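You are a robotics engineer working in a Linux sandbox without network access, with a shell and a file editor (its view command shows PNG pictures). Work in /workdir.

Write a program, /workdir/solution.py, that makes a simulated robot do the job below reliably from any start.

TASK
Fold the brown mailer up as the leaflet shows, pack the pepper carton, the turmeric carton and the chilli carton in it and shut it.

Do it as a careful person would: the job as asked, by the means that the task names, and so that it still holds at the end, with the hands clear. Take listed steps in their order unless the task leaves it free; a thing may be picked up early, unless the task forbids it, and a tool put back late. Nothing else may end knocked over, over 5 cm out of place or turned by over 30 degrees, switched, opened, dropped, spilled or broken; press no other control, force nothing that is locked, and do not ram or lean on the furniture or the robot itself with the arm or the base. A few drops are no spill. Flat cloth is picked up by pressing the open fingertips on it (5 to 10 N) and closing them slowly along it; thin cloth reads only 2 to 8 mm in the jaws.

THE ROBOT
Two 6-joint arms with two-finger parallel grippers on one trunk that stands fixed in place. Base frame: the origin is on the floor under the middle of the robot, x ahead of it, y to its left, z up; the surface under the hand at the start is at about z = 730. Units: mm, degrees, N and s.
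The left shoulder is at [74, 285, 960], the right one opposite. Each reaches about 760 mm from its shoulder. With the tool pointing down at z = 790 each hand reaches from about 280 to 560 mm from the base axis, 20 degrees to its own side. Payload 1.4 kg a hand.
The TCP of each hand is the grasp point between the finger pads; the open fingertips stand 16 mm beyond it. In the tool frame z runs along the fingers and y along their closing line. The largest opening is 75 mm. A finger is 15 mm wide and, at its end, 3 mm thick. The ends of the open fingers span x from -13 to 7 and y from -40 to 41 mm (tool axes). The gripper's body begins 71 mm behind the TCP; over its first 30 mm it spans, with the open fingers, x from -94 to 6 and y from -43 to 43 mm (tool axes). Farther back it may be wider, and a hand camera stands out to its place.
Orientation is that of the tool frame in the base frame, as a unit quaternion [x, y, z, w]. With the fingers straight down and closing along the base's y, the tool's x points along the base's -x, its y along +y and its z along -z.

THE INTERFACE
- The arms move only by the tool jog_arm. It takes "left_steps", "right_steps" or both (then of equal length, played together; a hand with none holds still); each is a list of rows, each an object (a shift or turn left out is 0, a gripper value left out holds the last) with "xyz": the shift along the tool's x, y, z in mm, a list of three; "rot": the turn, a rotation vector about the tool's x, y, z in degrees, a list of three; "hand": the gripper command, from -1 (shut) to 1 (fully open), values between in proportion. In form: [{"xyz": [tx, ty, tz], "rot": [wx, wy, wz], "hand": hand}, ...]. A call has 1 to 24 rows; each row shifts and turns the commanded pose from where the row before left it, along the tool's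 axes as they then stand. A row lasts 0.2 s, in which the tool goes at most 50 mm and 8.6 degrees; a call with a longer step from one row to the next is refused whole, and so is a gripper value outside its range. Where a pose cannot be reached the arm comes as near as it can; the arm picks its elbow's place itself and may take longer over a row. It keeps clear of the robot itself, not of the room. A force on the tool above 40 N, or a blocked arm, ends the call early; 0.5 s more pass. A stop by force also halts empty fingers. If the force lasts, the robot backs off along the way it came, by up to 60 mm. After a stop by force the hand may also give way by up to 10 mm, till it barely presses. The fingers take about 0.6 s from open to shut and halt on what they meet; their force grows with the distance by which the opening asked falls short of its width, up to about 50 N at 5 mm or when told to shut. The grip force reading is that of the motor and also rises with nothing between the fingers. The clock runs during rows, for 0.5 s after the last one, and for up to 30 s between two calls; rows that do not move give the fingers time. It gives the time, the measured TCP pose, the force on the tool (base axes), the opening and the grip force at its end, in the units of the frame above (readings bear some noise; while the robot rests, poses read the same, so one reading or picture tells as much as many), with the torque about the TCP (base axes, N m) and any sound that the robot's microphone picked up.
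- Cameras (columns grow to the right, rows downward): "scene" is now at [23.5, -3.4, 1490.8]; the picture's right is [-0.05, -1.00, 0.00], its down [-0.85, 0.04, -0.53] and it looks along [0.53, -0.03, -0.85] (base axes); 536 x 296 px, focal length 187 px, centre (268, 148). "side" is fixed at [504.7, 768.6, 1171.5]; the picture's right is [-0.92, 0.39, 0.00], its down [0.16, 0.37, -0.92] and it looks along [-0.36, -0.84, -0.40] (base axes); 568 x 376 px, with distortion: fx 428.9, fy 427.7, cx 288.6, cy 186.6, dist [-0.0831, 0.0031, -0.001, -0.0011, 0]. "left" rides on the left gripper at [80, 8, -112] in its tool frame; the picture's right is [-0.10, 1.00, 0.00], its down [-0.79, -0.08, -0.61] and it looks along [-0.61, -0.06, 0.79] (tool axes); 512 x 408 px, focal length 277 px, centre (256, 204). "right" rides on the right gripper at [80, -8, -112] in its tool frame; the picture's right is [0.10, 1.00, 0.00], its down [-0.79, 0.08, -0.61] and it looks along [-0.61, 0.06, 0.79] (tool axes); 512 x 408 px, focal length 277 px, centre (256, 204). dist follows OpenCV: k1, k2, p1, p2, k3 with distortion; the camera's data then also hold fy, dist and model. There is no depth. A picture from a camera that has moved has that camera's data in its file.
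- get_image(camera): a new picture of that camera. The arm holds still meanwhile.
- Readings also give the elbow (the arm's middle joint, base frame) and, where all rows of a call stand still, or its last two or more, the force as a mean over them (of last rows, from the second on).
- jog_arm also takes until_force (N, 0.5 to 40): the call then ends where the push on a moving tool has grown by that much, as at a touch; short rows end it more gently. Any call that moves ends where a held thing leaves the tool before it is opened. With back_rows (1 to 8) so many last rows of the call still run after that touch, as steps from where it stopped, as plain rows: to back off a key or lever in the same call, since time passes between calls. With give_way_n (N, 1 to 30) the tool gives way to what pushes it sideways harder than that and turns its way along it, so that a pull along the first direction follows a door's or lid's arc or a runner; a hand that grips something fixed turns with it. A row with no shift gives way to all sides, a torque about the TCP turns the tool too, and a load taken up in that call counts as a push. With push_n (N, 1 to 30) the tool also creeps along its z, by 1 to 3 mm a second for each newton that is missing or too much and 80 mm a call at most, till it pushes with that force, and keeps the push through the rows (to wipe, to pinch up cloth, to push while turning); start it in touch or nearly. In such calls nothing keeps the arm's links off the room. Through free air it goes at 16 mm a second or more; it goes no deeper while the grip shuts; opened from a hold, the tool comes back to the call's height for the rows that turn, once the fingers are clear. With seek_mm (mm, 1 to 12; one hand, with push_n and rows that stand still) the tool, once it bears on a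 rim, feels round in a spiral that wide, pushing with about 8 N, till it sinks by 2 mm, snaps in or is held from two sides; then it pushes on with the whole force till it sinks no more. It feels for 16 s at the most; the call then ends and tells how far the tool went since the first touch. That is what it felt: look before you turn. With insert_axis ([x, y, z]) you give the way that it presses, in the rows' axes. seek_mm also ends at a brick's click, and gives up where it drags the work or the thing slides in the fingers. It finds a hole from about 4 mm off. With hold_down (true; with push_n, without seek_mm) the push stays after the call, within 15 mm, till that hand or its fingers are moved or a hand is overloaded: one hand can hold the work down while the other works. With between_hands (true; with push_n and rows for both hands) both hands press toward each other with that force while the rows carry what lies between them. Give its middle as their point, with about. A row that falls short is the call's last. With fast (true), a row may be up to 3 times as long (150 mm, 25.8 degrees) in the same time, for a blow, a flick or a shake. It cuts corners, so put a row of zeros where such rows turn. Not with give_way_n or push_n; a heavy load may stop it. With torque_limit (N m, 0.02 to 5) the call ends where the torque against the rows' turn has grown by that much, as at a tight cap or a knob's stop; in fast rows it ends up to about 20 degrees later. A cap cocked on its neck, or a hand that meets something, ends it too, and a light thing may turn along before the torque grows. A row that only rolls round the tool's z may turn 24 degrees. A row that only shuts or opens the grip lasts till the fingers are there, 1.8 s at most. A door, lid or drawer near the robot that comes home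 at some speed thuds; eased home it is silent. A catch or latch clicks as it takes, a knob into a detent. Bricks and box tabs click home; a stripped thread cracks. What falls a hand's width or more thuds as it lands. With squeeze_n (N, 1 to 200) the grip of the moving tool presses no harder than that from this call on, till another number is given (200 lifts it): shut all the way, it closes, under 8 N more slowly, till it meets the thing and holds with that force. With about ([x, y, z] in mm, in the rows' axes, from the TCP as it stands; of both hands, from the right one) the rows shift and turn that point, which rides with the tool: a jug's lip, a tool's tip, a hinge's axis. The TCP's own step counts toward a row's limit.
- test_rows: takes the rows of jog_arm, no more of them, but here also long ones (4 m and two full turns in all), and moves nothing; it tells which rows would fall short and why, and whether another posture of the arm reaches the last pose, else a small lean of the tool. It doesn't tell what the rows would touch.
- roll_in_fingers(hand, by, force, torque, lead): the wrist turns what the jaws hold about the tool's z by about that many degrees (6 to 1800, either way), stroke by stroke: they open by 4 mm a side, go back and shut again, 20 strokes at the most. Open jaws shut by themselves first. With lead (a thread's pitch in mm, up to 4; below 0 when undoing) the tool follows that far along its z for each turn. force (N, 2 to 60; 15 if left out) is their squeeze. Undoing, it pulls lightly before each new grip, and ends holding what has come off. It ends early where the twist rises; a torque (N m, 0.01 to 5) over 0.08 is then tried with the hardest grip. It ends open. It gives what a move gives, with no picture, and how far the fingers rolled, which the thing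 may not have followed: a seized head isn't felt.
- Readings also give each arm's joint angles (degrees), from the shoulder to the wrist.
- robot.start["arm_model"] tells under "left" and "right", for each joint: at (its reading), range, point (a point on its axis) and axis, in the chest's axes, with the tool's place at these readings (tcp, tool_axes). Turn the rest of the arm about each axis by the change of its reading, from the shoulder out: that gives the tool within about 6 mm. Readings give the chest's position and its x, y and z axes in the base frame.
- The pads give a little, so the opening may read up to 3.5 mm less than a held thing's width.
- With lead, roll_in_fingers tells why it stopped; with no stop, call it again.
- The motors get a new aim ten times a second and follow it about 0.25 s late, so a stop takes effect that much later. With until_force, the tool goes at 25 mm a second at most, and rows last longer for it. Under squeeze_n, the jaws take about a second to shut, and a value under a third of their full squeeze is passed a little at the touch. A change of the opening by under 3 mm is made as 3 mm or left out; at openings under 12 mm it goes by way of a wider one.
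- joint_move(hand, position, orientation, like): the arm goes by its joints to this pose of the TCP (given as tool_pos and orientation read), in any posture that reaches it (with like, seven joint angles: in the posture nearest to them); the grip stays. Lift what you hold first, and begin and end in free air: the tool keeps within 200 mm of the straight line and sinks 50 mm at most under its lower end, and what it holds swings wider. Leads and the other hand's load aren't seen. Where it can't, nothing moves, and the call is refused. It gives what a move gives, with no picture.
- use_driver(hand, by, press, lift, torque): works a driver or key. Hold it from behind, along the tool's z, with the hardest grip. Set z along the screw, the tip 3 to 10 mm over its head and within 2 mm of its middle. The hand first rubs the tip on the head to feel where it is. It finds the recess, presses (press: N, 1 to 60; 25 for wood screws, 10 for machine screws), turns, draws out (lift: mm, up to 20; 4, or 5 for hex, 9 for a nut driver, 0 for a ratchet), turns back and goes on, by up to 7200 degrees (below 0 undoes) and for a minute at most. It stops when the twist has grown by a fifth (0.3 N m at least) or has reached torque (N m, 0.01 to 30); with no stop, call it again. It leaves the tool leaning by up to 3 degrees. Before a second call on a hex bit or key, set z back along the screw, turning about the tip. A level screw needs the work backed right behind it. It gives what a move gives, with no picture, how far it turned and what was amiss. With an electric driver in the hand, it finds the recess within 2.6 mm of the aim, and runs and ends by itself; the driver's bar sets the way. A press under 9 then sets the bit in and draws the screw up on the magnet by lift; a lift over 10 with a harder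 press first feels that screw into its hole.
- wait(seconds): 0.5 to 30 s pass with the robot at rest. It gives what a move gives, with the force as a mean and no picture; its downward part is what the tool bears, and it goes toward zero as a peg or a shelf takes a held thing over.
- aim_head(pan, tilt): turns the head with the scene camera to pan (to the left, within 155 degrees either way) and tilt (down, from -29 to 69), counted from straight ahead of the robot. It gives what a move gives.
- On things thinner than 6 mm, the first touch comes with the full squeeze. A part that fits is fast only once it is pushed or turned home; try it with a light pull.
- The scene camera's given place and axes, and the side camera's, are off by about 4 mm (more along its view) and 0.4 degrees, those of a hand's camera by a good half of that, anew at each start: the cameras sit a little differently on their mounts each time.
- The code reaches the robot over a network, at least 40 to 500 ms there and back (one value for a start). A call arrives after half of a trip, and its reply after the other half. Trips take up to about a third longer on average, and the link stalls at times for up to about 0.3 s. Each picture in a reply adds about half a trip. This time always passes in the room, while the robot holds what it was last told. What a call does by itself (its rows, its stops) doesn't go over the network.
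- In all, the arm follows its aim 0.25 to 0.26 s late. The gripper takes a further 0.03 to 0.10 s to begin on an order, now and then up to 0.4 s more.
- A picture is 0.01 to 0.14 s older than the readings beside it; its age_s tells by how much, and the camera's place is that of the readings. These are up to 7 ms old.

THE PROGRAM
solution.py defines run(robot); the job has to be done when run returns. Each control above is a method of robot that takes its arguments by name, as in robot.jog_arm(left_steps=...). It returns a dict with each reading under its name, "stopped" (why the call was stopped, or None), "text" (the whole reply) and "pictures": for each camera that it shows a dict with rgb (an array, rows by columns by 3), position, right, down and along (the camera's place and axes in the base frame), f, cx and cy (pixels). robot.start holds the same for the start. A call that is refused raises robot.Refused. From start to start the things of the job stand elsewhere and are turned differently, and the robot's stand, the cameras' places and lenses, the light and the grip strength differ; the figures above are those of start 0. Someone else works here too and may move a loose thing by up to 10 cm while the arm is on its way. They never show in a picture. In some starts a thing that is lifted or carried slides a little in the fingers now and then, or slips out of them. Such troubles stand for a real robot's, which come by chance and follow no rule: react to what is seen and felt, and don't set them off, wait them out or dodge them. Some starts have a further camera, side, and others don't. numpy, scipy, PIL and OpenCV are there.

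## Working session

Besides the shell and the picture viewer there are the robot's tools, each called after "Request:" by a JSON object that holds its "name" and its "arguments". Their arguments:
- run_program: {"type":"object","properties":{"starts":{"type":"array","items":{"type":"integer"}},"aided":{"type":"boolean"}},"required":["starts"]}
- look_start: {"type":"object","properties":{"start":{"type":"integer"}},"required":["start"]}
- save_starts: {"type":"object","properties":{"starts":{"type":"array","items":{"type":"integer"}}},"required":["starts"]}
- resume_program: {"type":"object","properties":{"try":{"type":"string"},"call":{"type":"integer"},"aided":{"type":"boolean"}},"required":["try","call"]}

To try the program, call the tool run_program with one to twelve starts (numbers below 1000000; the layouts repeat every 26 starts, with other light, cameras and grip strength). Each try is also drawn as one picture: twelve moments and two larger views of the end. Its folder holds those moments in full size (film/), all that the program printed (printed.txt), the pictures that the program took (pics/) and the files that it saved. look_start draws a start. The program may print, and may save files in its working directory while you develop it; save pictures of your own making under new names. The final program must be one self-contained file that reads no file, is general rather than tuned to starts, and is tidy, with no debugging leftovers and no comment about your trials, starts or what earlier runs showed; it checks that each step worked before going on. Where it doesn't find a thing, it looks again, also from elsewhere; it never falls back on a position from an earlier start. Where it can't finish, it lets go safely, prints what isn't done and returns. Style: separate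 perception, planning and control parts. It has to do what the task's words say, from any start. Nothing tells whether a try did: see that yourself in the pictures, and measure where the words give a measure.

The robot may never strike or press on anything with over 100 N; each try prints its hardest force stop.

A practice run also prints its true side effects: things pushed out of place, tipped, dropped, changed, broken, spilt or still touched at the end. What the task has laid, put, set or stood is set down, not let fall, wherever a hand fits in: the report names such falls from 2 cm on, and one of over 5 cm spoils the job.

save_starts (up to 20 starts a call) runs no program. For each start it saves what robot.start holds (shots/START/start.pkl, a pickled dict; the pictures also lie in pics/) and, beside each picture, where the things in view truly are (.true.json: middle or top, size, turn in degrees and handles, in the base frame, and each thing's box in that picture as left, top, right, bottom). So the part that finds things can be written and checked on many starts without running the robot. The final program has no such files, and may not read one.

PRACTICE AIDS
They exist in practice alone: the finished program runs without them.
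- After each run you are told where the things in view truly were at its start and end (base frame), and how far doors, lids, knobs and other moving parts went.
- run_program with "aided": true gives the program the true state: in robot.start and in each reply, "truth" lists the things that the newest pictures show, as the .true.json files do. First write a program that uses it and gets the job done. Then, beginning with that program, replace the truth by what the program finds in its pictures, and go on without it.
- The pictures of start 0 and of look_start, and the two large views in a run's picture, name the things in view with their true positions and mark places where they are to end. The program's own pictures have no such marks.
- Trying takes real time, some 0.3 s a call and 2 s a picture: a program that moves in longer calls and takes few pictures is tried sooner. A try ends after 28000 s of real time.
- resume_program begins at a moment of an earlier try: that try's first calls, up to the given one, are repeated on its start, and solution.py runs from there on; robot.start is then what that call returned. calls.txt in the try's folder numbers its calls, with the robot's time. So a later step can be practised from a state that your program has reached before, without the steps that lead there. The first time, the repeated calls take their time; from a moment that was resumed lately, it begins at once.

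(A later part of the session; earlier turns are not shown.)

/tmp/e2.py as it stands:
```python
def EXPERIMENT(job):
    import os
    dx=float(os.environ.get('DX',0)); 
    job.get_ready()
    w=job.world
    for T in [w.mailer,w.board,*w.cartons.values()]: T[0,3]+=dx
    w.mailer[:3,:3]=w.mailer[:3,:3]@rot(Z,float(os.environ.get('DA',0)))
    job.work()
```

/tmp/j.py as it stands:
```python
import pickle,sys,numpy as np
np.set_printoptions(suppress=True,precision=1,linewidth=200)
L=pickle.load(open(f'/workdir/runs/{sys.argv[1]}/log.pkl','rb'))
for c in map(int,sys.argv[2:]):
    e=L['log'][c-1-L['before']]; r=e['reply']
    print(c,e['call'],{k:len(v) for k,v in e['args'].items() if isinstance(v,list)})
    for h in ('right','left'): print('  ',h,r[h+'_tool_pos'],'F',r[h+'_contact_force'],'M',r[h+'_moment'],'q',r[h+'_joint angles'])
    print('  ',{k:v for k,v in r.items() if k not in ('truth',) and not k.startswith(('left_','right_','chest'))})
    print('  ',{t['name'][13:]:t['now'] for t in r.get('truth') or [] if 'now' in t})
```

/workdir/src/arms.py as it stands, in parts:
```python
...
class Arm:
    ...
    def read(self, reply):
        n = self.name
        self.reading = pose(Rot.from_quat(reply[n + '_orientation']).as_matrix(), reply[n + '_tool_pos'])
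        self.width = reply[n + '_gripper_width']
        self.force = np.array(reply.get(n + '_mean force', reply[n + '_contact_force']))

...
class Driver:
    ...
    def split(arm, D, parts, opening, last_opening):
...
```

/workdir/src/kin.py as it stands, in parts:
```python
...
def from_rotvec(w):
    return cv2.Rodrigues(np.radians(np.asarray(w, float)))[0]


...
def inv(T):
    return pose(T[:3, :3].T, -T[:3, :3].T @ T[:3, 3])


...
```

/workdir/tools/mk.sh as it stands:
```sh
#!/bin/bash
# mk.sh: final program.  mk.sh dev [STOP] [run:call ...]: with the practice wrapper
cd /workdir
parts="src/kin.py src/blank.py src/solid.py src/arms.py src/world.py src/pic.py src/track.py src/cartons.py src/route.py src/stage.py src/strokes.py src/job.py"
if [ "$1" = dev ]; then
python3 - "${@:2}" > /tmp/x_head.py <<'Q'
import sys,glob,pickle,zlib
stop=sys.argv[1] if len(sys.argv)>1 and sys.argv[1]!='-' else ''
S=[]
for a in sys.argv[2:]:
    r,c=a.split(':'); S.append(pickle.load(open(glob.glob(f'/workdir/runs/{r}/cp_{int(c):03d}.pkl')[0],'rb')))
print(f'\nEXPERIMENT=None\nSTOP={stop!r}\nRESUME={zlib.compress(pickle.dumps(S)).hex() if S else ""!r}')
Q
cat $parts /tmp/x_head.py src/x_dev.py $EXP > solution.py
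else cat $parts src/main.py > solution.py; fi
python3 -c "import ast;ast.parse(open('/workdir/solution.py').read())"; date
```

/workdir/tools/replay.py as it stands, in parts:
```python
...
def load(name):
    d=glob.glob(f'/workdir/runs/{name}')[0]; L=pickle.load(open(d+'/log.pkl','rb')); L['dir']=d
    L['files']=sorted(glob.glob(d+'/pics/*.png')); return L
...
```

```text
truly, at the end (base frame, mm): brown mailer middle [381.0, -25.0, 741.0], turned -93.0 degrees; pepper carton middle [393.0, 10.0, 750.0], turned 85.0 degrees; brown mailer inside top [385.0, -25.0, 742.0], turned -93.0 degrees; turmeric carton middle [391.0, -30.0, 750.0], turned 85.0 degrees; chilli carton middle [383.0, -70.0, 750.0], turned 85.0 degrees; brown mailer right wall top middle [376.0, -108.0, 793.0], turned to 82.5 degrees (shut 90.0, open 0.0); brown mailer left wall top middle [385.0, 59.0, 793.0], turned to 91.8 degrees (shut 90.0, open 0.0); brown mailer right front ear middle [349.0, -107.0, 766.0], turned to 89.4 degrees (shut 90.0, open 0.0); brown mailer right lid wing middle [375.0, -98.0, 774.0], turned to 103.3 degrees (shut 90.0, open 0.0); brown mailer left front ear middle [359.0, 60.0, 766.0], turned to 89.4 degrees (shut 90.0, open 0.0); brown mailer right inner wall middle [376.0, -106.0, 768.0], turned to 96.7 degrees (shut 90.0, open 0.0); brown mailer right outer wall middle [376.0, -111.0, 767.0], turned to 89.5 degrees (shut 90.0, open 0.0); brown mailer left lid wing middle [384.0, 52.0, 773.0], turned to 92.8 degrees (shut 90.0, open 0.0); brown mailer left inner wall middle [385.0, 56.0, 768.0], turned to 87.4 degrees (shut 90.0, open 0.0); brown mailer left outer wall middle [386.0, 61.0, 767.0], turned to 89.5 degrees (shut 90.0, open 0.0); brown mailer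 lid middle [380.0, -25.0, 792.0], turned to 89.3 degrees (shut 90.0, open 0.0)
truly, parts that move: brown mailer left back ear turns from 90 (shut) to 0 (open) degrees: 0 at the start, -45.6 to 172 on the way, 89.4 at the end; brown mailer left lid wing turns from 90 (shut) to 0 (open) degrees: 0 at the start, -7.7 to 172 on the way, 92.8 at the end; brown mailer left outer wall turns from 90 (shut) to 0 (open) degrees: 0 at the start, -0.1 to 90.5 on the way, 89.5 at the end; brown mailer left wall top turns from 90 (shut) to 0 (open) degrees: -0 at the start, -0.9 to 100.6 on the way, 91.8 at the end; brown mailer left inner wall turns from 90 (shut) to 0 (open) degrees: -0 at the start, -0 to 105.3 on the way, 87.4 at the end; brown mailer back wall turns from 90 (shut) to 0 (open) degrees: -0 at the start, -0.1 to 157.3 on the way, 91.5 at the end; brown mailer lid turns from 90 (shut) to 0 (open) degrees: -0 at the start, -15.4 to 89.3 on the way, 89.3 at the end; brown mailer left front ear turns from 90 (shut) to 0 (open) degrees: -0 at the start, -9.2 to 172 on the way, 89.4 at the end
#0 0s looking for the blank
#11 16s folding the front wall up
#95 174s lifting the lid
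#114 220s folding the back wall up
#124 250s folding the ears in
#139 286s folding the ears in
#146 302s folding the ears in
#162 336s folding the ears in
#169 351s rolling the side walls in
#198 415s rolling the side walls in
#221 465s packing the pepper carton
#247 519s packing the turmeric carton
#264 556s packing the chilli carton
#281 590s pushing the cartons together
#291 608s shutting the lid
{'bearL': 89, 'wingL': 93, 'outerL': 90, 'topL': 92, 'innerL': 87, 'back': 92, 'lid': 89, 'fearL': 89, 'tuck': 90, 'front': 89, 'fearR': 89, 'innerR': 97, 'topR': 82, 'outerR': 90, 'bearR': 89, 'wingR': 103}
ALL DONE 721.5

start 177: the program ran to its end; ended at 607 s after 327 calls; force stops 0; side effects: none; picture: runs/057_start177/film.png
truly, at the start (base frame, mm): brown mailer middle [409.0, -74.0, 741.0], turned -45.0 degrees; pepper carton middle [229.0, 222.0, 748.0], turned 46.0 degrees; brown mailer inside top [411.0, -71.0, 742.0], turned -45.0 degrees; turmeric carton middle [668.0, -263.0, 748.0], turned -64.0 degrees; chilli carton middle [479.0, -267.0, 748.0], turned 117.0 degrees; brown mailer left inner wall middle [290.0, 45.0, 741.0], turned to -0.0 degrees (shut 90.0, open 0.0); brown mailer left wall top middle [309.0, 25.0, 741.0], turned to -0.0 degrees (shut 90.0, open 0.0); brown mailer left back ear middle [385.0, 49.0, 741.0], turned to 0.0 degrees (shut 90.0, open 0.0); brown mailer left outer wall middle [329.0, 5.0, 741.0], turned to 0.0 degrees (shut 90.0, open 0.0); brown mailer front wall middle [358.0, -125.0, 741.0], turned to 0.0 degrees (shut 90.0, open 0.0); brown mailer right front ear middle [432.0, -196.0, 741.0], turned to -0.0 degrees (shut 90.0, open 0.0); brown mailer left lid wing middle [442.0, 96.0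, 741.0], turned to 0.0 degrees (shut 90.0, open 0.0); brown mailer left front ear middle [286.0, -51.0, 741.0], turned to -0.0 degrees (shut 90.0, open 0.0); brown mailer right outer wall middle [488.0, -153.0, 741.0], turned to 0.0 degrees (shut 90.0, open 0.0); brown mailer back wall middle [460.0, -23.0, 741.0], turned to -0.0 degrees (shut 90.0, open 0.0); brown mailer right wall top middle [508.0, -173.0, 741.0], turned to -0.0 degrees (shut 90.0, open 0.0)
truly, at the end (base frame, mm): brown mailer middle [381.0, -24.0, 741.0], turned -93.0 degrees; pepper carton middle [392.0, 18.0, 750.0], turned 86.0 degrees; brown mailer inside top [385.0, -24.0, 742.0], turned -93.0 degrees; turmeric carton middle [384.0, -23.0, 750.0], turned -94.0 degrees; chilli carton middle [387.0, -64.0, 750.0], turned 86.0 degrees; brown mailer right wall top middle [377.0, -108.0, 793.0], turned to 87.2 degrees (shut 90.0, open 0.0); brown mailer left wall top middle [385.0, 60.0, 793.0], turned to 89.0 degrees (shut 90.0, open 0.0); brown mailer right front ear middle [350.0, -106.0, 766.0], turned to 89.4 degrees (shut 90.0, open 0.0); brown mailer right lid wing middle [377.0, -97.0, 773.0], turned to 103.3 degrees (shut 90.0, open 0.0); brown mailer left front ear middle [358.0, 61.0, 766.0], turned to 89.4 degrees (shut 90.0, open 0.0); brown mailer left lid wing middle [384.0, 53.0, 773.0], turned to 92.0 degrees (shut 90.0, open 0.0); brown mailer right inner wall middle [377.0, -105.0, 768.0], turned to 92.0 degrees (shut 90.0, open 0.0); brown mailer right outer wall middle [377.0, -110.0, 767.0], turned to 89.5 degrees (shut 90.0, open 0.0); brown mailer left inner wall middle [385.0, 57.0, 768.0], turned to 90.2 degrees (shut 90.0, open 0.0); brown mailer left outer wall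 middle [385.0, 62.0, 767.0], turned to 89.5 degrees (shut 90.0, open 0.0); brown mailer lid middle [381.0, -24.0, 792.0], turned to 89.8 degrees (shut 90.0, open 0.0)
truly, parts that move: brown mailer left inner wall turns from 90 (shut) to 0 (open) degrees: -0 at the start, -0 to 111.2 on the way, 90.2 at the end; brown mailer left wall top turns from 90 (shut) to 0 (open) degrees: -0 at the start, -1 to 100.6 on the way, 89 at the end; brown mailer left back ear turns from 90 (shut) to 0 (open) degrees: 0 at the start, -37.4 to 172 on the way, 89.4 at the end; brown mailer left outer wall turns from 90 (shut) to 0 (open) degrees: 0 at the start, -0.1 to 90.5 on the way, 89.5 at the end; brown mailer front wall turns from 90 (shut) to 0 (open) degrees: 0 at the start, 0 to 146.9 on the way, 89 at the end; brown mailer right front ear turns from 90 (shut) to 0 (open) degrees: -0 at the start, -16.1 to 172 on the way, 89.4 at the end; brown mailer left lid wing turns from 90 (shut) to 0 (open) degrees: 0 at the start, -8.9 to 172 on the way, 92 at the end; brown mailer left front ear turns from 90 (shut) to 0 (open) degrees: -0 at the start, -6.2 to 172 on the way, 89.4 at the end
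#0 0s looking for the blank
#11 14s folding the front wall up
#72 104s lifting the lid
#92 145s folding the back wall up
#102 173s folding the ears in
#117 205s folding the ears in
#124 219s folding the ears in
#140 250s folding the ears in
#147 264s rolling the side walls in
#172 313s rolling the side walls in
#195 355s packing the pepper carton
#230 421s packing the turmeric carton
#247 455s packing the chilli carton
#264 486s pushing the cartons together
#274 502s shutting the lid
{'innerL': 90, 'topL': 89, 'bearL': 89, 'outerL': 90, 'front': 89, 'fearR': 89, 'wingL': 92, 'fearL': 89, 'outerR': 90, 'back': 92, 'topR': 87, 'innerR': 92, 'lid': 90, 'bearR': 89, 'wingR': 103, 'tuck': 90}
ALL DONE 603.0

start 179: the program ran to its end; ended at 713 s after 334 calls; force stops 0; side effects: none; picture: runs/057_start179/film.png
truly, at the start (base frame, mm): brown mailer middle [472.0, -66.0, 741.0], turned -45.0 degrees; pepper carton middle [371.0, 169.0, 748.0], turned 134.0 degrees; brown mailer inside top [474.0, -63.0, 742.0], turned -45.0 degrees; turmeric carton middle [725.0, -185.0, 748.0], turned -118.0 degrees; chilli carton middle [712.0, -289.0, 748.0], turned 156.0 degrees; brown mailer front wall middle [421.0, -116.0, 741.0], turned to 0.0 degrees (shut 90.0, open 0.0); brown mailer right front ear middle [495.0, -188.0, 741.0], turned to -0.0 degrees (shut 90.0, open 0.0); brown mailer left front ear middle [349.0, -43.0, 741.0], turned to -0.0 degrees (shut 90.0, open 0.0); brown mailer left inner wall middle [353.0, 53.0, 741.0], turned to -0.0 degrees (shut 90.0, open 0.0); brown mailer right outer wall middle [551.0, -145.0, 741.0], turned to 0.0 degrees (shut 90.0, open 0.0); brown mailer left wall top middle [372.0, 33.0, 741.0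], turned to -0.0 degrees (shut 90.0, open 0.0); brown mailer left outer wall middle [392.0, 13.0, 741.0], turned to 0.0 degrees (shut 90.0, open 0.0); brown mailer right wall top middle [571.0, -165.0, 741.0], turned to -0.0 degrees (shut 90.0, open 0.0); brown mailer right inner wall middle [590.0, -185.0, 741.0], turned to -0.0 degrees (shut 90.0, open 0.0); brown mailer back wall middle [523.0, -15.0, 741.0], turned to -0.0 degrees (shut 90.0, open 0.0); sample parcel work board middle [520.0, -18.0, 735.0], turned -45.0 degrees
truly, at the end (base frame, mm): brown mailer middle [398.0, 5.0, 741.0], turned -94.0 degrees; pepper carton middle [408.0, 46.0, 750.0], turned 85.0 degrees; brown mailer inside top [402.0, 4.0, 742.0], turned -94.0 degrees; turmeric carton middle [407.0, 6.0, 750.0], turned -95.0 degrees; chilli carton middle [400.0, -32.0, 750.0], turned 85.0 degrees; brown mailer right wall top middle [392.0, -79.0, 793.0], turned to 87.8 degrees (shut 90.0, open 0.0); brown mailer left wall top middle [404.0, 88.0, 793.0], turned to 89.6 degrees (shut 90.0, open 0.0); brown mailer right front ear middle [365.0, -77.0, 766.0], turned to 89.4 degrees (shut 90.0, open 0.0); brown mailer right lid wing middle [392.0, -68.0, 774.0], turned to 103.3 degrees (shut 90.0, open 0.0); brown mailer right inner wall middle [392.0, -76.0, 768.0], turned to 91.4 degrees (shut 90.0, open 0.0); brown mailer right outer wall middle [391.0, -81.0, 767.0], turned to 89.5 degrees (shut 90.0, open 0.0); brown mailer left front ear middle [377.0, 90.0, 766.0], turned to 89.4 degrees (shut 90.0, open 0.0); brown mailer left lid wing middle [402.0, 81.0, 773.0], turned to 93.3 degrees (shut 90.0, open 0.0); brown mailer left inner wall middle [403.0, 85.0, 768.0], turned to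 89.6 degrees (shut 90.0, open 0.0); brown mailer left outer wall middle [404.0, 90.0, 767.0], turned to 89.5 degrees (shut 90.0, open 0.0); brown mailer lid middle [397.0, 5.0, 792.0], turned to 89.7 degrees (shut 90.0, open 0.0)
truly, parts that move: brown mailer front wall turns from 90 (shut) to 0 (open) degrees: 0 at the start, 0 to 145.1 on the way, 89 at the end; brown mailer right front ear turns from 90 (shut) to 0 (open) degrees: -0 at the start, -13 to 172 on the way, 89.4 at the end; brown mailer left front ear turns from 90 (shut) to 0 (open) degrees: -0 at the start, -4.5 to 172 on the way, 89.4 at the end; brown mailer left inner wall turns from 90 (shut) to 0 (open) degrees: -0 at the start, -0 to 111.1 on the way, 89.6 at the end; brown mailer right outer wall turns from 90 (shut) to 0 (open) degrees: 0 at the start, 0 to 90.5 on the way, 89.5 at the end; brown mailer left wall top turns from 90 (shut) to 0 (open) degrees: -0 at the start, -0.9 to 100.5 on the way, 89.6 at the end; brown mailer left outer wall turns from 90 (shut) to 0 (open) degrees: 0 at the start, -0.2 to 90.5 on the way, 89.5 at the end; brown mailer right wall top turns from 90 (shut) to 0 (open) degrees: -0 at the start, -0 to 97.7 on the way, 87.8 at the end
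#0 0s looking for the blank
#11 17s folding the front wall up
#80 141s lifting the lid
#100 187s folding the back wall up
#110 218s folding the ears in
#125 253s folding the ears in
#132 269s folding the ears in
#148 305s folding the ears in
#155 320s rolling the side walls in
#179 376s rolling the side walls in
#202 425s packing the pepper carton
#219 463s packing the turmeric carton
#245 520s packing the chilli carton
#271 574s pushing the cartons together
#281 592s shutting the lid
{'front': 89, 'fearR': 89, 'fearL': 89, 'innerL': 90, 'outerR': 90, 'topL': 90, 'outerL': 90, 'topR': 88, 'innerR': 91, 'back': 92, 'bearL': 89, 'wingL': 93, 'lid': 90, 'bearR': 89, 'wingR': 103, 'tuck': 90}
ALL DONE 707.7
```

```bash
cd /workdir; grep -v go_to_view runs/057_start182/trace.txt | awk -F'[# ]' '$2>=96 && $2<=175' | cut -c1-170; python3 - <<'E'
import pickle
L=pickle.load(open('runs/057_start182/log.pkl','rb'))
for c,e in enumerate(L['log'],1):
    for k,v in e['reply'].items():
        if 'out of reach' in k: print(c,k[:10],v,e['reply']['left_joint angles'],e['reply']['left_tool_pos'])
E
```

```text
#96 150s look15 rl 0.86 0.1s dM[ 0.1 -4.  -0.2]
#97 156s press/reach M402,0,88
#98 157s fold_front/press M402,0,88 |l [ 2 32 -3] F[-5  7 23] w0
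#99 160s action2/fold_front M402,-1,88 front=46 |r [-71 -83  32] F[ 1 -7 -1] w0
#100 163s action2/fold_front M402,-1,88 fearL=-5 front=141 |r [-68 -23  19] F[-0 -5  5] w0
#101 165s action2/fold_front M402,-1,88 fearL=-1 front=72 |r [-69 -70  41] F[-2  5  1] w0
#102 166s withdraw/shift M401,1,88 |l [-9 34 35] F[ 2 -0 -2] w0
#106 173s look16 rl 0.85 0.7s dM[ 1.1 -4.5 -0.1] front=72:+0
#106 173s == lifting the lid
#106 173s == laying the blank straight
#107 176s drag/reach M401,1,88
#108 178s action2/drag M401,1,88 |r [-60   4  -2] F[-0 -2  7] w0 |l [-108   80   -0] F[ 1 -2  5] w0
#109 182s action2/drag M355,-28,62 |r [-82 100  -1] F[ 1 -5  4] w0 |l [-90  48  -0] F[-2 -1  5] w0
#110 183s action2/drag M354,-28,62 |r [-82 101  -2] F[-2 -1 11] w0
#111 184s action2/drag M354,-28,62 |l [-89  48  -1] F[-4  3 10] w0
#112 185s action2/drag M354,-28,61 |r [-82 101  -2] F[-2 -3 11] w0 |l [-89  47  -1] F[-3  1 11] w0
#113 186s action2/drag M354,-28,61 |r [-83 101  -2] F[ 0 -5 15] w0 |l [-89  47  -1] F[-5  4 10] w0
#114 187s action2/drag M354,-28,61 |r [-83 102  -2] F[ 1 -7 14] w0 |l [-87  44  -0] F[-4  4  8] w0
#115 189s action2/drag M354,-28,61 |r [-83 103  26] F[ 1 -2 -1] w0 |l [-86  42  27] F[ 1 -3 -2] w0
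#118 190s look17 rl 0.85 0.2s dM[ 1.6 -3.9 -0.1]
#118 190s == laying the blank straight
#119 194s drag/reach M354,-28,61
#120 196s action2/drag M354,-28,61 |r [-42 -13  -1] F[-3  1  5] w0 |l [-107  153    0] F[1 2 6] w0
#121 200s action2/drag M317,-39,52 front=70 |r [-78  33  -1] F[ 2 -3  3] w0 |l [-133   67   -0] F[0 2 1] w0
#122 201s action2/drag M317,-39,52 |r [-79  33  -1] F[ 3 -2 12] w0 |l [-133   68   -2] F[0 3 6] w0
#123 202s action2/drag M317,-39,52 |r [-79  34  -1] F[ 3 -3 12] w0 |l [-133   69   -2] F[ 0 -3  6] w0
#124 203s action2/drag M317,-39,52 |r [-80  34  -2] F[ 3 -3 15] w0 |l [-133   70   -2] F[ 2 -0  7] w0
#125 204s action2/drag M317,-39,52 |r [-80  35  -2] F[ 3 -4 15] w0 |l [-133   71   -3] F[ 2 -2 10] w0
#126 205s action2/drag M317,-39,52 |r [-81  35  -2] F[ 2 -4 16] w0 |l [-134   72   -3] F[ 2 -1  8] w0
#127 206s action2/drag M316,-39,52 |r [-82  36  -2] F[ 4 -4 13] w0 |l [-134   73   -3] F[ 1 -3 11] w0
#128 207s action2/drag M316,-39,52 |r [-81  35  26] F[ 1 -1 -2] w0 |l [-133   75   27] F[ 0 -1 -2] w0
#131 209s look18 rl 0.18 REJECTED 0.1s
#131 209s look19 rl 0.86 FAR 2.3s dM[ 2.4 -2.7 -0.4]
#131 209s == laying the blank straight
#132 215s drag/reach M316,-39,52
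#133 217s action2/drag M317,-39,52 front=60 |r [-41 -43  -0] F[-1 -0  1] w0 |l [-63 149   5] F[-1  2  0] w0
#134 218s action2/drag M317,-39,52 |r [-42 -44  -1] F[-1  1  8] w0 |l [-63 149   5] F[-1  1  1] w0
#135 219s action2/drag M317,-39,52 |l [-61 143   6] F[-1  2  0] w0
#135 219s TROUBLE left hand out of reach, approached as far as the arm can
#136 221s withdraw/shift M317,-39,52 |r [-47 -43  47] F[ 2 -0 -3] w0
#137 222s withdraw/shift M317,-39,52 |l [-62 150  55] F[-0  0 -2] w0
#138 224s clear_hands/shift M317,-39,52 |r [-82 -73 198] F[ 1  0 -1] w0
#139 227s clear_hands/shift M317,-39,52 |l [-97 178 199] F[ 1  0 -1] w0
#142 228s look20 rl 0.80 0.2s dM[ 1.2 -3.5 -0.2]
#145 231s look21 rl 0.86 0.1s dM[ 1.7 -3.3 -0.3]
#145 231s == laying the blank straight
#146 235s drag/reach M317,-39,52
#147 237s action2/drag M319,-41,52 front=10 |r [-28 -54   0] F[-0 -0  5] w0 |l [-76 142  -0] F[ 0 -0 12] w0
#148 241s action2/drag M293,-62,10 front=1 |r [-91 -10  -0] F[ 3 -1  1] w0 |l [-124   46   -0] F[1 5 8] w0
#149 242s action2/drag M293,-62,10 |r [-92 -10  -1] F[ 1 -2  8] w0
#150 243s action2/drag M293,-62,10 |r [-91 -10  -1] F[ 0 -3 10] w0 |l [-125   44   -0] F[1 5 8] w0
#151 244s action2/drag M293,-62,10 |r [-91 -10  -1] F[-1 -1 10] w0 |l [-125   44   -1] F[-0  5  9] w0
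#152 245s action2/drag M293,-62,10 |r [-90 -10  -1] F[-4 -2  7] w0 |l [-125   44   -1] F[1 3 9] w0
#153 246s action2/drag M293,-61,10 front=21 |r [-86 -11  27] F[ 0 -0 -0] w0 |l [-123   45   25] F[ 0  0 -2] w0
#157 251s look22 rl 0.86 3.0s dM[ 3.4 -0.9 -0.2]
#157 251s == laying the blank straight
#158 259s drag/reach M293,-61,10
#159 260s action2/drag M293,-61,10 |r [ 36 -42   8] F[ 0 -1 -0] w0 |l [ 26 161   9] F[-1  0  2] w0
#159 260s TROUBLE left hand out of reach, approached as far as the arm can
#160 262s withdraw/shift M293,-61,10 |r [ 30 -47  55] F[ 1 -0 -3] w0
#161 264s withdraw/shift M293,-61,10 |l [ 30 167  56] F[ 0  1 -1] w0
#162 266s clear_hands/shift M293,-61,10 |r [ 24 -90 199] F[-2  1 -2] w0
#163 268s clear_hands/shift M293,-61,10 |l [ 23 209 199] F[ 2  1 -1] w0
#166 270s look23 rl 0.87 0.5s dM[ 3.6 -2.5 -0.3] wingL=0:-1~3 fearL=0:+1~3
#169 272s look24 rl 0.86 0.5s dM[ 3.1 -1.3 -0.2] wingL=0:-1 fearL=0:+1
#169 272s == laying the blank straight
#170 278s drag/reach M293,-61,10
#171 279s action2/drag M293,-61,10 |r [ 35 -41   4] F[-0 -0  1] w0 |l [ 26 160   8] F[-0 -0  1] w0
#171 279s TROUBLE left hand out of reach, approached as far as the arm can
#172 281s withdraw/shift M293,-61,10 |r [ 28 -46  51] F[ 0  1 -2] w0
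#173 282s withdraw/shift M293,-61,10 |l [ 29 166  56] F[-1 -1 -2] w0
#174 284s clear_hands/shift M293,-61,10 |r [ 21 -90 199] F[ 1  0 -2] w0
#175 287s clear_hands/shift M293,-61,10 |l [ 22 208 199] F[-0 -1 -2] w0
135 left hand  row 1 (row 1: the arm would meet the robot's body; short by 3.0 mm and 0.0 degrees) [50.1, 20.5, 0.0, 134.7, 12.7, 90.0, -0.8] [238.2, 88.2, 765.7]
159 left hand  row 3 (row 3: the arm would meet the robot's body; short by 4.0 mm and 0.0 degrees) [50.7, 20.2, 0.0, 134.3, 13.2, 89.2, -1.0] [235.4, 83.5, 768.3]
171 left hand  row 3 (row 3: the arm would meet the robot's body; short by 5.0 mm and 0.0 degrees) [51.2, 20.6, 0.0, 133.8, 13.8, 90.1, 0.0] [235.4, 82.6, 767.9]
183 left hand  row 3 (row 3: the arm would meet the robot's body; short by 3.0 mm and 0.0 degrees) [50.8, 20.8, 0.0, 133.8, 13.3, 89.7, -0.5] [236.4, 82.5, 767.1]
195 left hand  row 3 (row 3: the arm would meet the robot's body; short by 3.0 mm and 0.0 degrees) [51.0, 21.0, 0.0, 133.2, 14.2, 90.1, 0.2] [236.6, 82.5, 767.6]
207 left hand  row 3 (row 3: the arm would meet the robot's body; short by 5.0 mm and 0.0 degrees) [50.9, 20.4, 0.0, 134.1, 13.5, 89.5, -0.7] [234.9, 83.0, 768.1]
219 left hand  row 3 (row 3: the arm would meet the robot's body; short by 4.0 mm and 0.0 degrees) [51.0, 20.6, 0.0, 133.9, 13.4, 89.8, -0.6] [236.0, 82.1, 767.9]
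231 left hand  row 3 (row 3: the arm would meet the robot's body; short by 4.0 mm and 0.0 degrees) [51.2, 20.8, 0.0, 133.4, 14.0, 90.2, 0.5] [235.9, 81.6, 768.0]
243 left hand  row 3 (row 3: the arm would meet the robot's body; short by 3.0 mm and 0.0 degrees) [51.0, 20.6, 0.0, 133.8, 13.6, 89.5, -0.9] [235.0, 82.1, 767.8]
```

```bash
cd /workdir; grep -v go_to_view runs/057_start208/trace.txt | awk -F'[# ]' '$2>=168 && $2<=228' | cut -c1-200
```

```text
#168 254s look19 rl 0.88 0.2s dM[ 0.9 -3.2 -0.1]
#168 254s == laying the blank straight
#169 256s drag/reach M265,-3,-81
#170 258s action2/drag M265,-3,-81 |r [112  19  -1] F[-1  1  5] w0 |l [112  38   0] F[-0  0  3] w0
#171 259s action2/drag M265,-3,-81 |l [112  38  -1] F[ 2 -1 13] w0
#172 261s action2/drag M270,1,-86 |r [107  14  -1] F[2 4 5] w0 |l [114  55  -1] F[ 1 -5 11] w0
#173 262s action2/drag M270,2,-87 |r [106  11  -1] F[2 5 6] w0 |l [114  57  -0] F[-0 -3 10] w0
#174 263s action2/drag M270,3,-88 |r [106   9  -1] F[1 3 8] w0 |l [113  59  -1] F[ 3 -6 11] w0
#175 264s action2/drag M270,3,-88 |r [106   9  26] F[-0 -1 -1] w0 |l [109  61  26] F[ 0 -0 -1] w0
#178 266s look20 rl 0.88 0.3s dM[ 1.6 -3.6  0.4]
#179 271s pinch_wall/reach M270,3,-88
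#180 273s lift_lid/pinch_wall M267,2,-89 tilt1 front=98 |l [ 40 -43  38] F[ 2 -2  1] w1
#181 274s lift_lid/pinch_wall M267,4,-91 tilt1 |l [ 44 -42  37] F[-1 -1  1] w1
#185 277s look21 rr 0.86 0.2s dM[-0.  -4.2  0.1] front=98:-8
#186 280s lift_lid/reach M267,4,-91 tilt1
#187 281s action2/lift_lid M267,8,-91 tilt9 outerL=3 topL=6 |r [ 99 149   8] F[ 1 -1  1] w0 |l [ 47 -39  48] F[-1  0  6] w1
#188 284s action2/lift_lid M268,10,-90 tilt5 topL=1 wingR=2 front=72 |l [ 37 -42  82] F[-1  2 -1] w30
#189 289s press/reach M267,12,-90 tilt4
#190 291s lift_lid/press M268,12,-89 outerL=0 back=6 wingR=12 lid=2 |l [69 -7 -1] F[ 6  2 15] w0
#191 291s look22 r 0.84 0.1s dM[ 2.6 -5.3  0.4]
#193 298s action2/lift_lid M260,11,-91 back=21 wingL=-19 wingR=23 lid=96 |r [150 135  39] F[ 0  2 -0] w0
#194 300s withdraw/shift M260,13,-91 lid=47 |l [93  0 38] F[-0 -0 -2] w0
#197 304s look23 rl 0.79 0.9s dM[ 1.1 -2.3 -0.2] back?=20:-1 wingL=-19:+20 wingR=23:+1 lid?=47:-9
#197 304s == lifting the lid
#197 304s == laying the blank straight
#198 307s drag/reach M260,13,-91
#199 309s drag/reach M260,13,-91
#200 311s action2/drag M260,13,-91 |r [112  -1  -0] F[ 1 -2 10] w0 |l [112  -1  -0] F[-2  1  5] w0
#201 313s action2/drag M265,9,-90 |r [118   8  -0] F[-1 -5  9] w0 |l [101   7  -0] F[ 2 -1  4] w0
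#202 314s action2/drag M265,9,-90 |l [102   6  -1] F[ 2 -2 13] w0
#203 315s action2/drag M265,9,-90 |r [118   9  -0] F[-1 -6  8] w0 |l [102   6  -1] F[-0 -1 14] w0
#204 316s action2/drag M265,9,-90 |r [117  10  26] F[-1  1 -1] w0 |l [102   6  26] F[ 1  0 -2] w0
#207 318s look24 rl 0.81 0.2s dM[ 1.3 -1.8 -0.2] wingL=-19:+20
#208 322s pinch_wall/reach M265,9,-90
#209 325s lift_lid/pinch_wall M262,7,-92 tilt1 back=18 front=99 |l [ 39 -45  37] F[ 1 -1  0] w1
#210 326s lift_lid/pinch_wall M265,4,-92 |l [ 35 -42  37] F[ 2 -2  2] w1
#214 329s look25 rr 0.84 0.2s dM[ 0.5 -4.3  0.5] front=99:-9
#215 332s lift_lid/reach M265,4,-92
#216 334s action2/lift_lid M266,8,-91 tilt8 outerL=3 topL=6 fearL=-2 |r [ 68 150   8] F[ 1 -0  2] w0 |l [ 47 -39  47] F[-2  0  6] w1
#217 336s action2/lift_lid M269,5,-91 outerL=1 topL=1 front=72 |l [ 38 -40  80] F[ 0  0 -3] w30
#218 342s press/reach M269,5,-91
#219 343s lift_lid/press M269,5,-91 |l [69 -9 -2] F[ 6  1 14] w0
#220 343s look26 r 0.38 REJECTED 0.1s
#222 351s action2/lift_lid M266,4,-93 back=21 lid=112 |r [152 136  40] F[-1 -3  1] w0
#223 352s withdraw/shift M265,6,-93 |l [98 -2 39] F[-1  1 -2] w0
#226 356s look27 rl 0.72 3.5s dM[ 2.1 -3.   0.4] back=20:+2 wingL=-19:+20 wingR=23:-55 lid=112:-101
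#226 356s == lifting the lid
#226 356s == laying the blank straight
#227 363s drag/reach M265,6,-93 lid=55
#228 364s drag/reach M265,6,-93
```

```bash
cd /workdir; EXP=/tmp/e2.py tools/mk.sh dev "folding the back"; (ALL=1 START=0 python3 tools/mock.py > /tmp/m1.txt 2>&1 & ALL=1 START=3 python3 tools/mock.py > /tmp/m2.txt 2>&1; wait); tail -22 /tmp/m1.txt; tail -22 /tmp/m2.txt; ls runs/057_start208/film; python3 /tmp/j.py 057_start208 190 192 193; python3 /tmp/j.py 057_start159 79 80 82 83
```

```text
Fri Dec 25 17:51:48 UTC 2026
== laying the blank straight
== laying the blank straight
 209s lift_lid/pinch_wall  l[front:f2:-4] 
 210s lift_lid/pinch_wall  l[front:f2:-4] 
 212s go_to_view/reach  l[front:f2:-2] 
 214s go_to_view/reach  l[front:f2:-2] 
 218s lift_lid/reach  l[front:f2:-2] 
 220s work/lift_lid   l[front:f0:-1] 
 233s work/lift_lid.0  r[lid:f1:2 wingR:f4:-4] 
 233s work/lift_lid.1  r[lid:f2:-0 wingR:f4:-4] 
 234s work/lift_lid.2  r[lid:f2:-1 wingR:f2:-4] 
 234s work/lift_lid.3  r[lid:f2:-0 tuck:f4:4 wingR:f3:-1] 
 234s work/lift_lid.4  r[lid:f2:-3 wingR:f4:-3] 
 235s work/lift_lid.5  r[lid:f1:-2 wingR:f2:-0] 
 235s work/lift_lid.6  r[lid:f1:-0 wingR:f2:0] l[bearL:f4:4 wingL:body:-5] 
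 235s work/lift_lid.7  r[lid:f1:-0 wingR:f2:0] l[bearL:f4:2 wingL:body:-9] 
 236s work/lift_lid.8  r[lid:f3:-6 wingR:f4:-3] 
 236s work/lift_lid.9  r[lid:f2:-3 wingR:f4:-6] 
 237s work/lift_lid.10  r[lid:f4:2 wingR:f5:3] 
== folding the back wall up
stopped 243.7999999999971
cpu 22
== lifting the lid
 108s lift_lid/pinch_wall  l[front:f2:-2] 
 109s lift_lid/pinch_wall  l[front:f2:-3] 
 111s go_to_view/reach  l[front:f0:-0] 
 113s go_to_view/reach  l[front:f0:-0] 
 117s lift_lid/reach  l[front:f0:-0] 
 119s work/lift_lid   l[front:f1:-0] 
 129s lift_lid/press  l[fearL:f5:1] 
 132s work/lift_lid.0  r[lid:f1:2 wingR:f4:-4] 
 133s work/lift_lid.1  r[lid:f2:-0 wingR:f4:-4] 
 133s work/lift_lid.2  r[lid:f2:-1 wingR:f2:-4] 
 134s work/lift_lid.3  r[lid:f2:0 tuck:f4:4 wingR:f3:-1] 
 134s work/lift_lid.4  r[lid:f2:-3 wingR:f4:-4] 
 134s work/lift_lid.5  r[lid:f1:-2 wingR:f2:-1] 
 135s work/lift_lid.6  r[lid:f1:0 wingR:f2:-0] 
 135s work/lift_lid.7  r[lid:f1:0 wingR:f2:0] l[wingL:body:-1] 
 136s work/lift_lid.8  r[lid:f3:-6 wingR:f3:-3] 
 136s work/lift_lid.9  r[lid:f2:-3 wingR:f4:-6] 
 137s work/lift_lid.10  r[lid:f4:2 wingR:f5:3] 
== folding the back wall up
stopped 144.0000000000001
cpu 8
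00_0s.png
01_26s.png
02_47s.png
03_66s.png
04_93s.png
05_120s.png
06_150s.png
07_191s.png
08_239s.png
09_289s.png
10_363s.png
11_422s.png
190 jog_arm {'left_steps': 5}
   right [413.4, -108.1, 759.1] F [0.3, -0.4, -0.2] M [0.05, 0.02, 0.02] q [8.2, 48.5, 0.0, 110.0, 2.5, 37.6, 17.5]
   left [256.1, 74.9, 759.0] F [2.3, 5.6, 15.4] M [0.11, 0.01, 0.01] q [22.1, 33.6, 0.0, 144.8, -12.8, 52.6, 74.1]
   {'stopped': None, 'time': 290.7, "left joints allow a turn about the tool's z of": [20.0, -40.0], 'head pan, tilt': [-0.1, 57.9]}
   {'right lid wing': 11.6, 'left outer wall': 0.2, 'left front ear': -1.0, 'left wall top': 0.6, 'right back ear': 0.0, 'left back ear': 1.3, 'front wall': 72.2, 'left inner wall': 0.5, 'back wall': 5.7, 'lid': 1.8}
192 jog_arm {'right_steps': 16}
   right [296.3, -44.4, 832.1] F [4.1, -0.2, 2.2] M [0.05, 0.02, 0.04] q [25.7, 28.4, 0.0, 119.0, 21.9, 47.2, 27.9]
   left [252.9, 74.9, 759.2] F [0.2, 1.3, 10.2] M [-0.05, -0.05, 0.01] q [22.3, 33.6, 0.0, 144.9, -12.3, 52.3, 73.5]
   {'stopped': None, 'time': 294.7, "right joints allow a turn about the tool's z of": [90.0, -150.0], 'head pan, tilt': [-0.1, 57.9]}
   {'right lid wing': 22.7, 'left outer wall': 0.0, 'left front ear': -1.1, 'lid': 95.5, 'left wall top': 0.3, 'left back ear': -0.7, 'tuck flap': 0.0, 'left lid wing': -34.8, 'front wall': 71.6, 'right back ear': 0.1, 'back wall': 48.4}
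193 jog_arm {'right_steps': 16}
   right [407.9, -147.9, 790.6] F [2.0, 0.0, -0.4] M [0.02, 0.01, 0.0] q [3.2, 47.4, 0.0, 99.6, 32.3, 37.7, 2.0]
   left [252.8, 74.8, 759.2] F [-0.8, 1.4, 9.9] M [-0.01, -0.03, -0.05] q [22.3, 33.6, 0.0, 144.9, -12.3, 52.3, 73.6]
   {'stopped': None, 'time': 298.4, "right joints allow a turn about the tool's z of": [120.0, -120.0], 'head pan, tilt': [-0.1, 57.9]}
   {'left outer wall': 0.0, 'left front ear': -1.1, 'left wall top': 0.1, 'right lid wing': 22.6, 'left back ear': -0.7, 'front wall': 71.6, 'left inner wall': 0.3, 'back wall': 20.6, 'right back ear': 0.1, 'left lid wing': -19.2}
79 jog_arm {'left_steps': 7}
   right [536.1, -112.2, 761.8] F [0.1, -0.5, -1.3] M [0.05, 0.0, 0.02] q [5.4, 71.1, 0.0, 60.5, 33.9, 34.9, 13.7]
   left [336.0, 32.9, 827.3] F [0.3, 0.1, -1.0] M [-0.02, -0.02, 0.0] q [43.5, 25.3, 0.0, 109.0, 30.8, 77.6, -47.8]
   {'stopped': None, 'time': 116.6, "left joints allow a turn about the tool's z of": [70.0, -170.0], 'head pan, tilt': [0.0, 58.0]}
   {'right lid wing': 2.4, 'front wall': 73.2, 'right back ear': 0.1, 'left front ear': -0.1, 'left outer wall': 1.6, 'lid': 0.1, 'left wall top': 1.2, 'tuck flap': 0.0, 'back wall': 1.1, 'right outer wall': -0.0}
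80 jog_arm {'left_steps': 24}
   right [536.7, -112.2, 762.1] F [0.3, -0.3, -0.5] M [0.01, 0.04, 0.01] q [5.4, 71.0, 0.0, 60.4, 33.9, 34.9, 13.8]
   left [365.5, 85.6, 782.9] F [0.1, 0.4, 2.2] M [0.03, 0.04, 0.04] q [13.9, 35.2, 0.0, 129.3, -6.8, 51.9, 68.1]
   {'stopped': None, 'time': 122.2, "left joints allow a turn about the tool's z of": [200.0, -40.0], 'head pan, tilt': [0.0, 58.0]}
   {'right lid wing': 1.9, 'left outer wall': 1.3, 'left front ear': -0.1, 'left wall top': 1.2, 'right back ear': 0.1, 'front wall': 73.2, 'left back ear': 1.4, 'left inner wall': 0.6, 'back wall': 1.1, 'lid': 0.1}
82 get_image {}Traceback (most recent call last):
  File "/tmp/j.py", line 7, in <module>
    for h in ('right','left'): print('  ',h,r[h+'_tool_pos'],'F',r[h+'_contact_force'],'M',r[h+'_moment'],'q',r[h+'_joint angles'])
                                            ~^^^^^^^^^^^^^^^
KeyError: 'right_tool_pos'
```

```bash
cd /workdir; cat > /tmp/g.py <<'E'
import pickle,sys,numpy as np
from scipy.spatial.transform import Rotation as Rot
np.set_printoptions(suppress=True,precision=2,linewidth=200)
def P(r,h):
    T=np.eye(4); T[:3,:3]=Rot.from_quat(r[h+'_orientation']).as_matrix(); T[:3,3]=r[h+'_tool_pos']; return T
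for run,c in (('057_start208',192),('057_start159',83),('057_start175',79)):
    L=pickle.load(open(f'/workdir/runs/{run}/log.pkl','rb'))['log']
    while L[c-1]['call']!='jog_arm' or len(L[c-1]['args'].get('right_steps') or [])!=16: c+=1
    p=c-2
    while 'right_tool_pos' not in L[p]['reply']: p-=1
    th={}
    for e in L[:c-1]:
        for t in e['reply'].get('truth') or []: th[t['name']]=t
    m=th['brown mailer']; M=np.eye(4); M[:3,:3]=Rot.from_euler('z',m['yaw'],degrees=True).as_matrix(); M[:3,3]=m['centre']
    T=P(L[p]['reply'],'right'); print(run,c,'left',(np.linalg.inv(M)@P(L[p]['reply'],'left'))[:3,2:].T.ravel())
    for k,row in enumerate(L[c-1]['args']['right_steps']):
        D=np.eye(4); D[:3,:3]=Rot.from_rotvec(row['rot'],degrees=True).as_matrix(); D[:3,3]=row['xyz']; T=T@D
        A=np.linalg.inv(M)@T
        if k%2: print('   ',(A@[4,0,16,1])[:3].round(0),A[:3,2],A[:3,0])
    print('  read',(np.linalg.inv(M)@P(L[c-1]['reply'],'right')@[4,0,16,1])[:3].round(0),L[c-1]['reply']['right_contact_force'],{t['name'][13:]:t['now'] for t in L[c-1]['reply']['truth'] if 'now' in t and abs(t['now'])>3})
E
python3 /tmp/g.py
```

```text
057_start208 192 left [  0.64  -0.06  -0.77 -63.1  -10.8   18.  ]
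    [ 78. 143.   8.] [-0.81  0.07 -0.58] [-0.03 -1.   -0.08]
    [ 57. 141.  19.] [-0.82  0.05 -0.58] [-0.01 -1.   -0.07]
    [ 50. 133.  40.] [-0.81  0.01 -0.58] [ 0.01 -1.   -0.03]
    [ 49. 123.  60.] [-0.81 -0.03 -0.59] [ 0.03 -1.    0.01]
    [50. 98. 80.] [-0.79 -0.09 -0.6 ] [ 0.06 -1.    0.07]
    [49. 68. 76.] [-0.77 -0.16 -0.61] [ 0.09 -0.98  0.15]
    [50. 42. 80.] [-0.72 -0.2  -0.66] [ 0.1  -0.98  0.19]
    [51. 15. 75.] [-0.65 -0.17 -0.74] [ 0.07 -0.98  0.16]
  read [46. 21. 80.] [4.1, -0.2, 2.2] {'right lid wing': 22.7, 'lid': 95.5, 'left lid wing': -34.8, 'front wall': 71.6, 'back wall': 48.4}
057_start159 83 left [  0.66   0.11  -0.74 -66.   -22.45  21.1 ]
    [ 83. 146.  11.] [-0.83  0.06 -0.55] [-0.04 -1.   -0.06]
    [ 62. 143.  22.] [-0.83  0.04 -0.56] [-0.02 -1.   -0.04]
    [ 56. 135.  42.] [-0.83  0.   -0.56] [-0.   -1.   -0.01]
    [ 54. 126.  62.] [-0.82 -0.04 -0.57] [ 0.02 -1.    0.03]
    [ 54. 102.  82.] [-0.81 -0.09 -0.58] [ 0.05 -0.99  0.09]
    [53. 72. 79.] [-0.79 -0.17 -0.59] [ 0.08 -0.98  0.18]
    [54. 47. 82.] [-0.74 -0.2  -0.64] [ 0.08 -0.97  0.21]
    [54. 19. 77.] [-0.66 -0.18 -0.73] [ 0.06 -0.98  0.19]
  read [54. 23. 78.] [3.8, 0.5, -0.9] {'right lid wing': 21.8, 'left back ear': -3.7, 'lid': 4.2, 'front wall': 72.6, 'back wall': 105.8, 'left lid wing': -7.1}
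057_start175 79 left [  0.65   0.06  -0.75 -67.   -16.53  14.9 ]
    [ 82. 146.  10.] [-0.82  0.04 -0.57] [-0.03 -1.   -0.04]
    [ 61. 144.  20.] [-0.82  0.02 -0.57] [-0.01 -1.   -0.02]
    [ 55. 136.  41.] [-0.82 -0.01 -0.57] [ 0.01 -1.    0.01]
    [ 54. 126.  61.] [-0.81 -0.05 -0.58] [ 0.03 -1.    0.05]
    [ 54. 102.  81.] [-0.8  -0.11 -0.59] [ 0.06 -0.99  0.11]
    [53. 73. 78.] [-0.78 -0.18 -0.6 ] [ 0.08 -0.98  0.19]
    [54. 47. 82.] [-0.73 -0.22 -0.65] [ 0.09 -0.97  0.23]
    [55. 19. 76.] [-0.65 -0.2  -0.73] [ 0.07 -0.98  0.2 ]
  read [53. 25. 78.] [6.3, -1.4, -0.9] {'right lid wing': 23.2, 'left front ear': -7.9, 'lid': 4.9, 'left back ear': -11.5, 'front wall': 74.8, 'back wall': 107.0, 'left lid wing': -12.9}
```

View /workdir/runs/057_start208/film/09_289s.png

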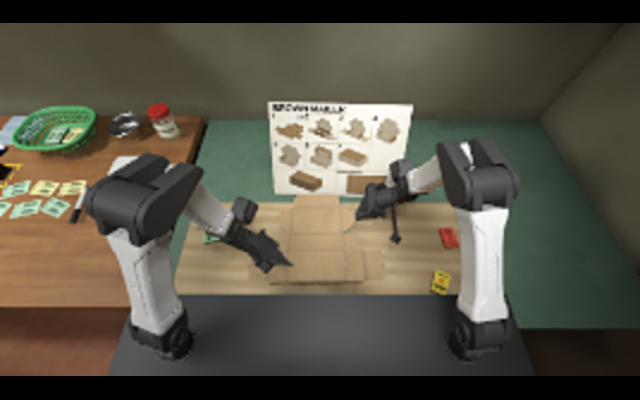

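```bash
cd /workdir; cat > /tmp/ll.py <<'E'
import pickle,glob,sys,re
for d in sorted(glob.glob(f'/workdir/runs/{sys.argv[1]}')):
    try: LL=pickle.load(open(d+'/log.pkl','rb'))
    except: continue
    L=LL['log']; A={}; tr=open(d+'/trace.txt').read().splitlines()
    idx=[i for i,l in enumerate(tr) if 'lift_lid/press' in l]
    if not idx: continue
    c0=int(tr[idx[0]].split()[0][1:])-LL['before']; out=[]
    for c,e in enumerate(L,1):
        for t in e['reply'].get('truth') or []:
            if 'now' in t: A[t['name'][13:]]=t['now']
        if c0<=c<c0+6 and e['call']=='jog_arm': out.append(f"b{A.get('back wall',0):.0f} l{A.get('lid',0):.0f} w{A.get('right lid wing',0):.0f}")
    print(d.split('/')[-1][:3],d.split('start')[-1],' | '.join(out[:4]))
E
python3 /tmp/ll.py '05[3-7]*' | column -c 200; grep -n "wing" src/blank.py; sed -n 1,58p src/blank.py
```

```text
22:    wing = [(77, 101), (85, 102.5), (95, 107), (105, 116), (114, 127), (121, 138), (121, 168), (77, 183)]
26:                ('fear', 'front', 83, [(u, -v) for u, v in ear]), ('bear', 'back', 83, ear), ('wing', 'lid', 77, wing),


def mirrored(points):
    return [(-u, v) for u, v in points]


def symmetric(half):
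    return half + mirrored(half[::-1])


def make_panels():
    """The blank, flat: name -> (parent, hinge point, hinge axis, outline). u points right, v to the lid."""
    notch = [(10.5, -98), (9.1, -92.8), (5.2, -88.9), (0.01, -87.5)]
    tuck = [(75, 188), (75, 216), (72.3, 226), (65, 233.3), (55, 236)]
    panels = {
        'base': (None, (0, 0), X, symmetric([(85.5, -46), (85.5, 46)])),
        'front': ('base', (0, -46), -X, symmetric([(83, -46), (83, -98)] + notch)),
        'back': ('base', (0, 46), X, symmetric([(83, 46), (83, 98)])),
        'lid': ('back', (0, 98), X, symmetric([(77, 98), (77, 188)])),
        'tuck': ('lid', (0, 188), X, symmetric(tuck))}
    ear = [(83, 48.5), (121, 48.5), (125, 52), (125, 80), (96, 96), (83, 96.5)]
    wing = [(77, 101), (85, 102.5), (95, 107), (105, 116), (114, 127), (121, 138), (121, 168), (77, 183)]
    inner = [(143, -43), (192.5, -40.5), (192.5, -9), (194.5, -8), (194.5, 8), (192.5, 9), (192.5, 40.5), (143, 43)]
    for side, s in (('R', 1), ('L', -1)):
        for name, parent, u, outline in (
                ('fear', 'front', 83, [(u, -v) for u, v in ear]), ('bear', 'back', 83, ear), ('wing', 'lid', 77, wing),
                ('outer', 'base', 85.5, [(85.5, -47), (138, -47), (138, 47), (85.5, 47)]),
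                ('top', 'outer' + side, 138, [(138, -43.5), (143, -43.5), (143, 43.5), (138, 43.5)]),
                ('inner', 'top' + side, 143, inner)):
            panels[name + side] = (parent, (s * u, 0), -s * Y, outline if s > 0 else mirrored(outline))
    return {n: (p, np.array([*h, 0.0]), a, np.array([[*q, 0.0] for q in o])) for n, (p, h, a, o) in panels.items()}


PANELS = make_panels()


def panel_frames(angles):
    """Where each panel's flat outline goes in the mailer's frame at these fold angles."""
    frames = {}
    for name, (parent, hinge, axis, _) in PANELS.items():
        frames[name] = np.eye(4) if parent is None else frames[parent] @ turn_about(hinge, axis, angles.get(name, 0.0))
    return frames


def make_labels():
    image = np.full((1000, 1000), -1, np.int16)
    for k, (_, _, _, outline) in enumerate(PANELS.values()):
        cv2.fillPoly(image, [np.int32((outline[:, :2] + 250) * 32)], k, shift=4)
    return image


LABELS = make_labels()


def panel_at(points):
    """The number of the panel at these points of the flat blank, or -1."""
    cells = np.clip(np.rint((points[..., :2] + 250) * 2), 0, 999).astype(int)
    return LABELS[cells[..., 1], cells[..., 0]]bash: column: command not found
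Exception ignored on flushing sys.stdout:
BrokenPipeError: [Errno 32] Broken pipe
```

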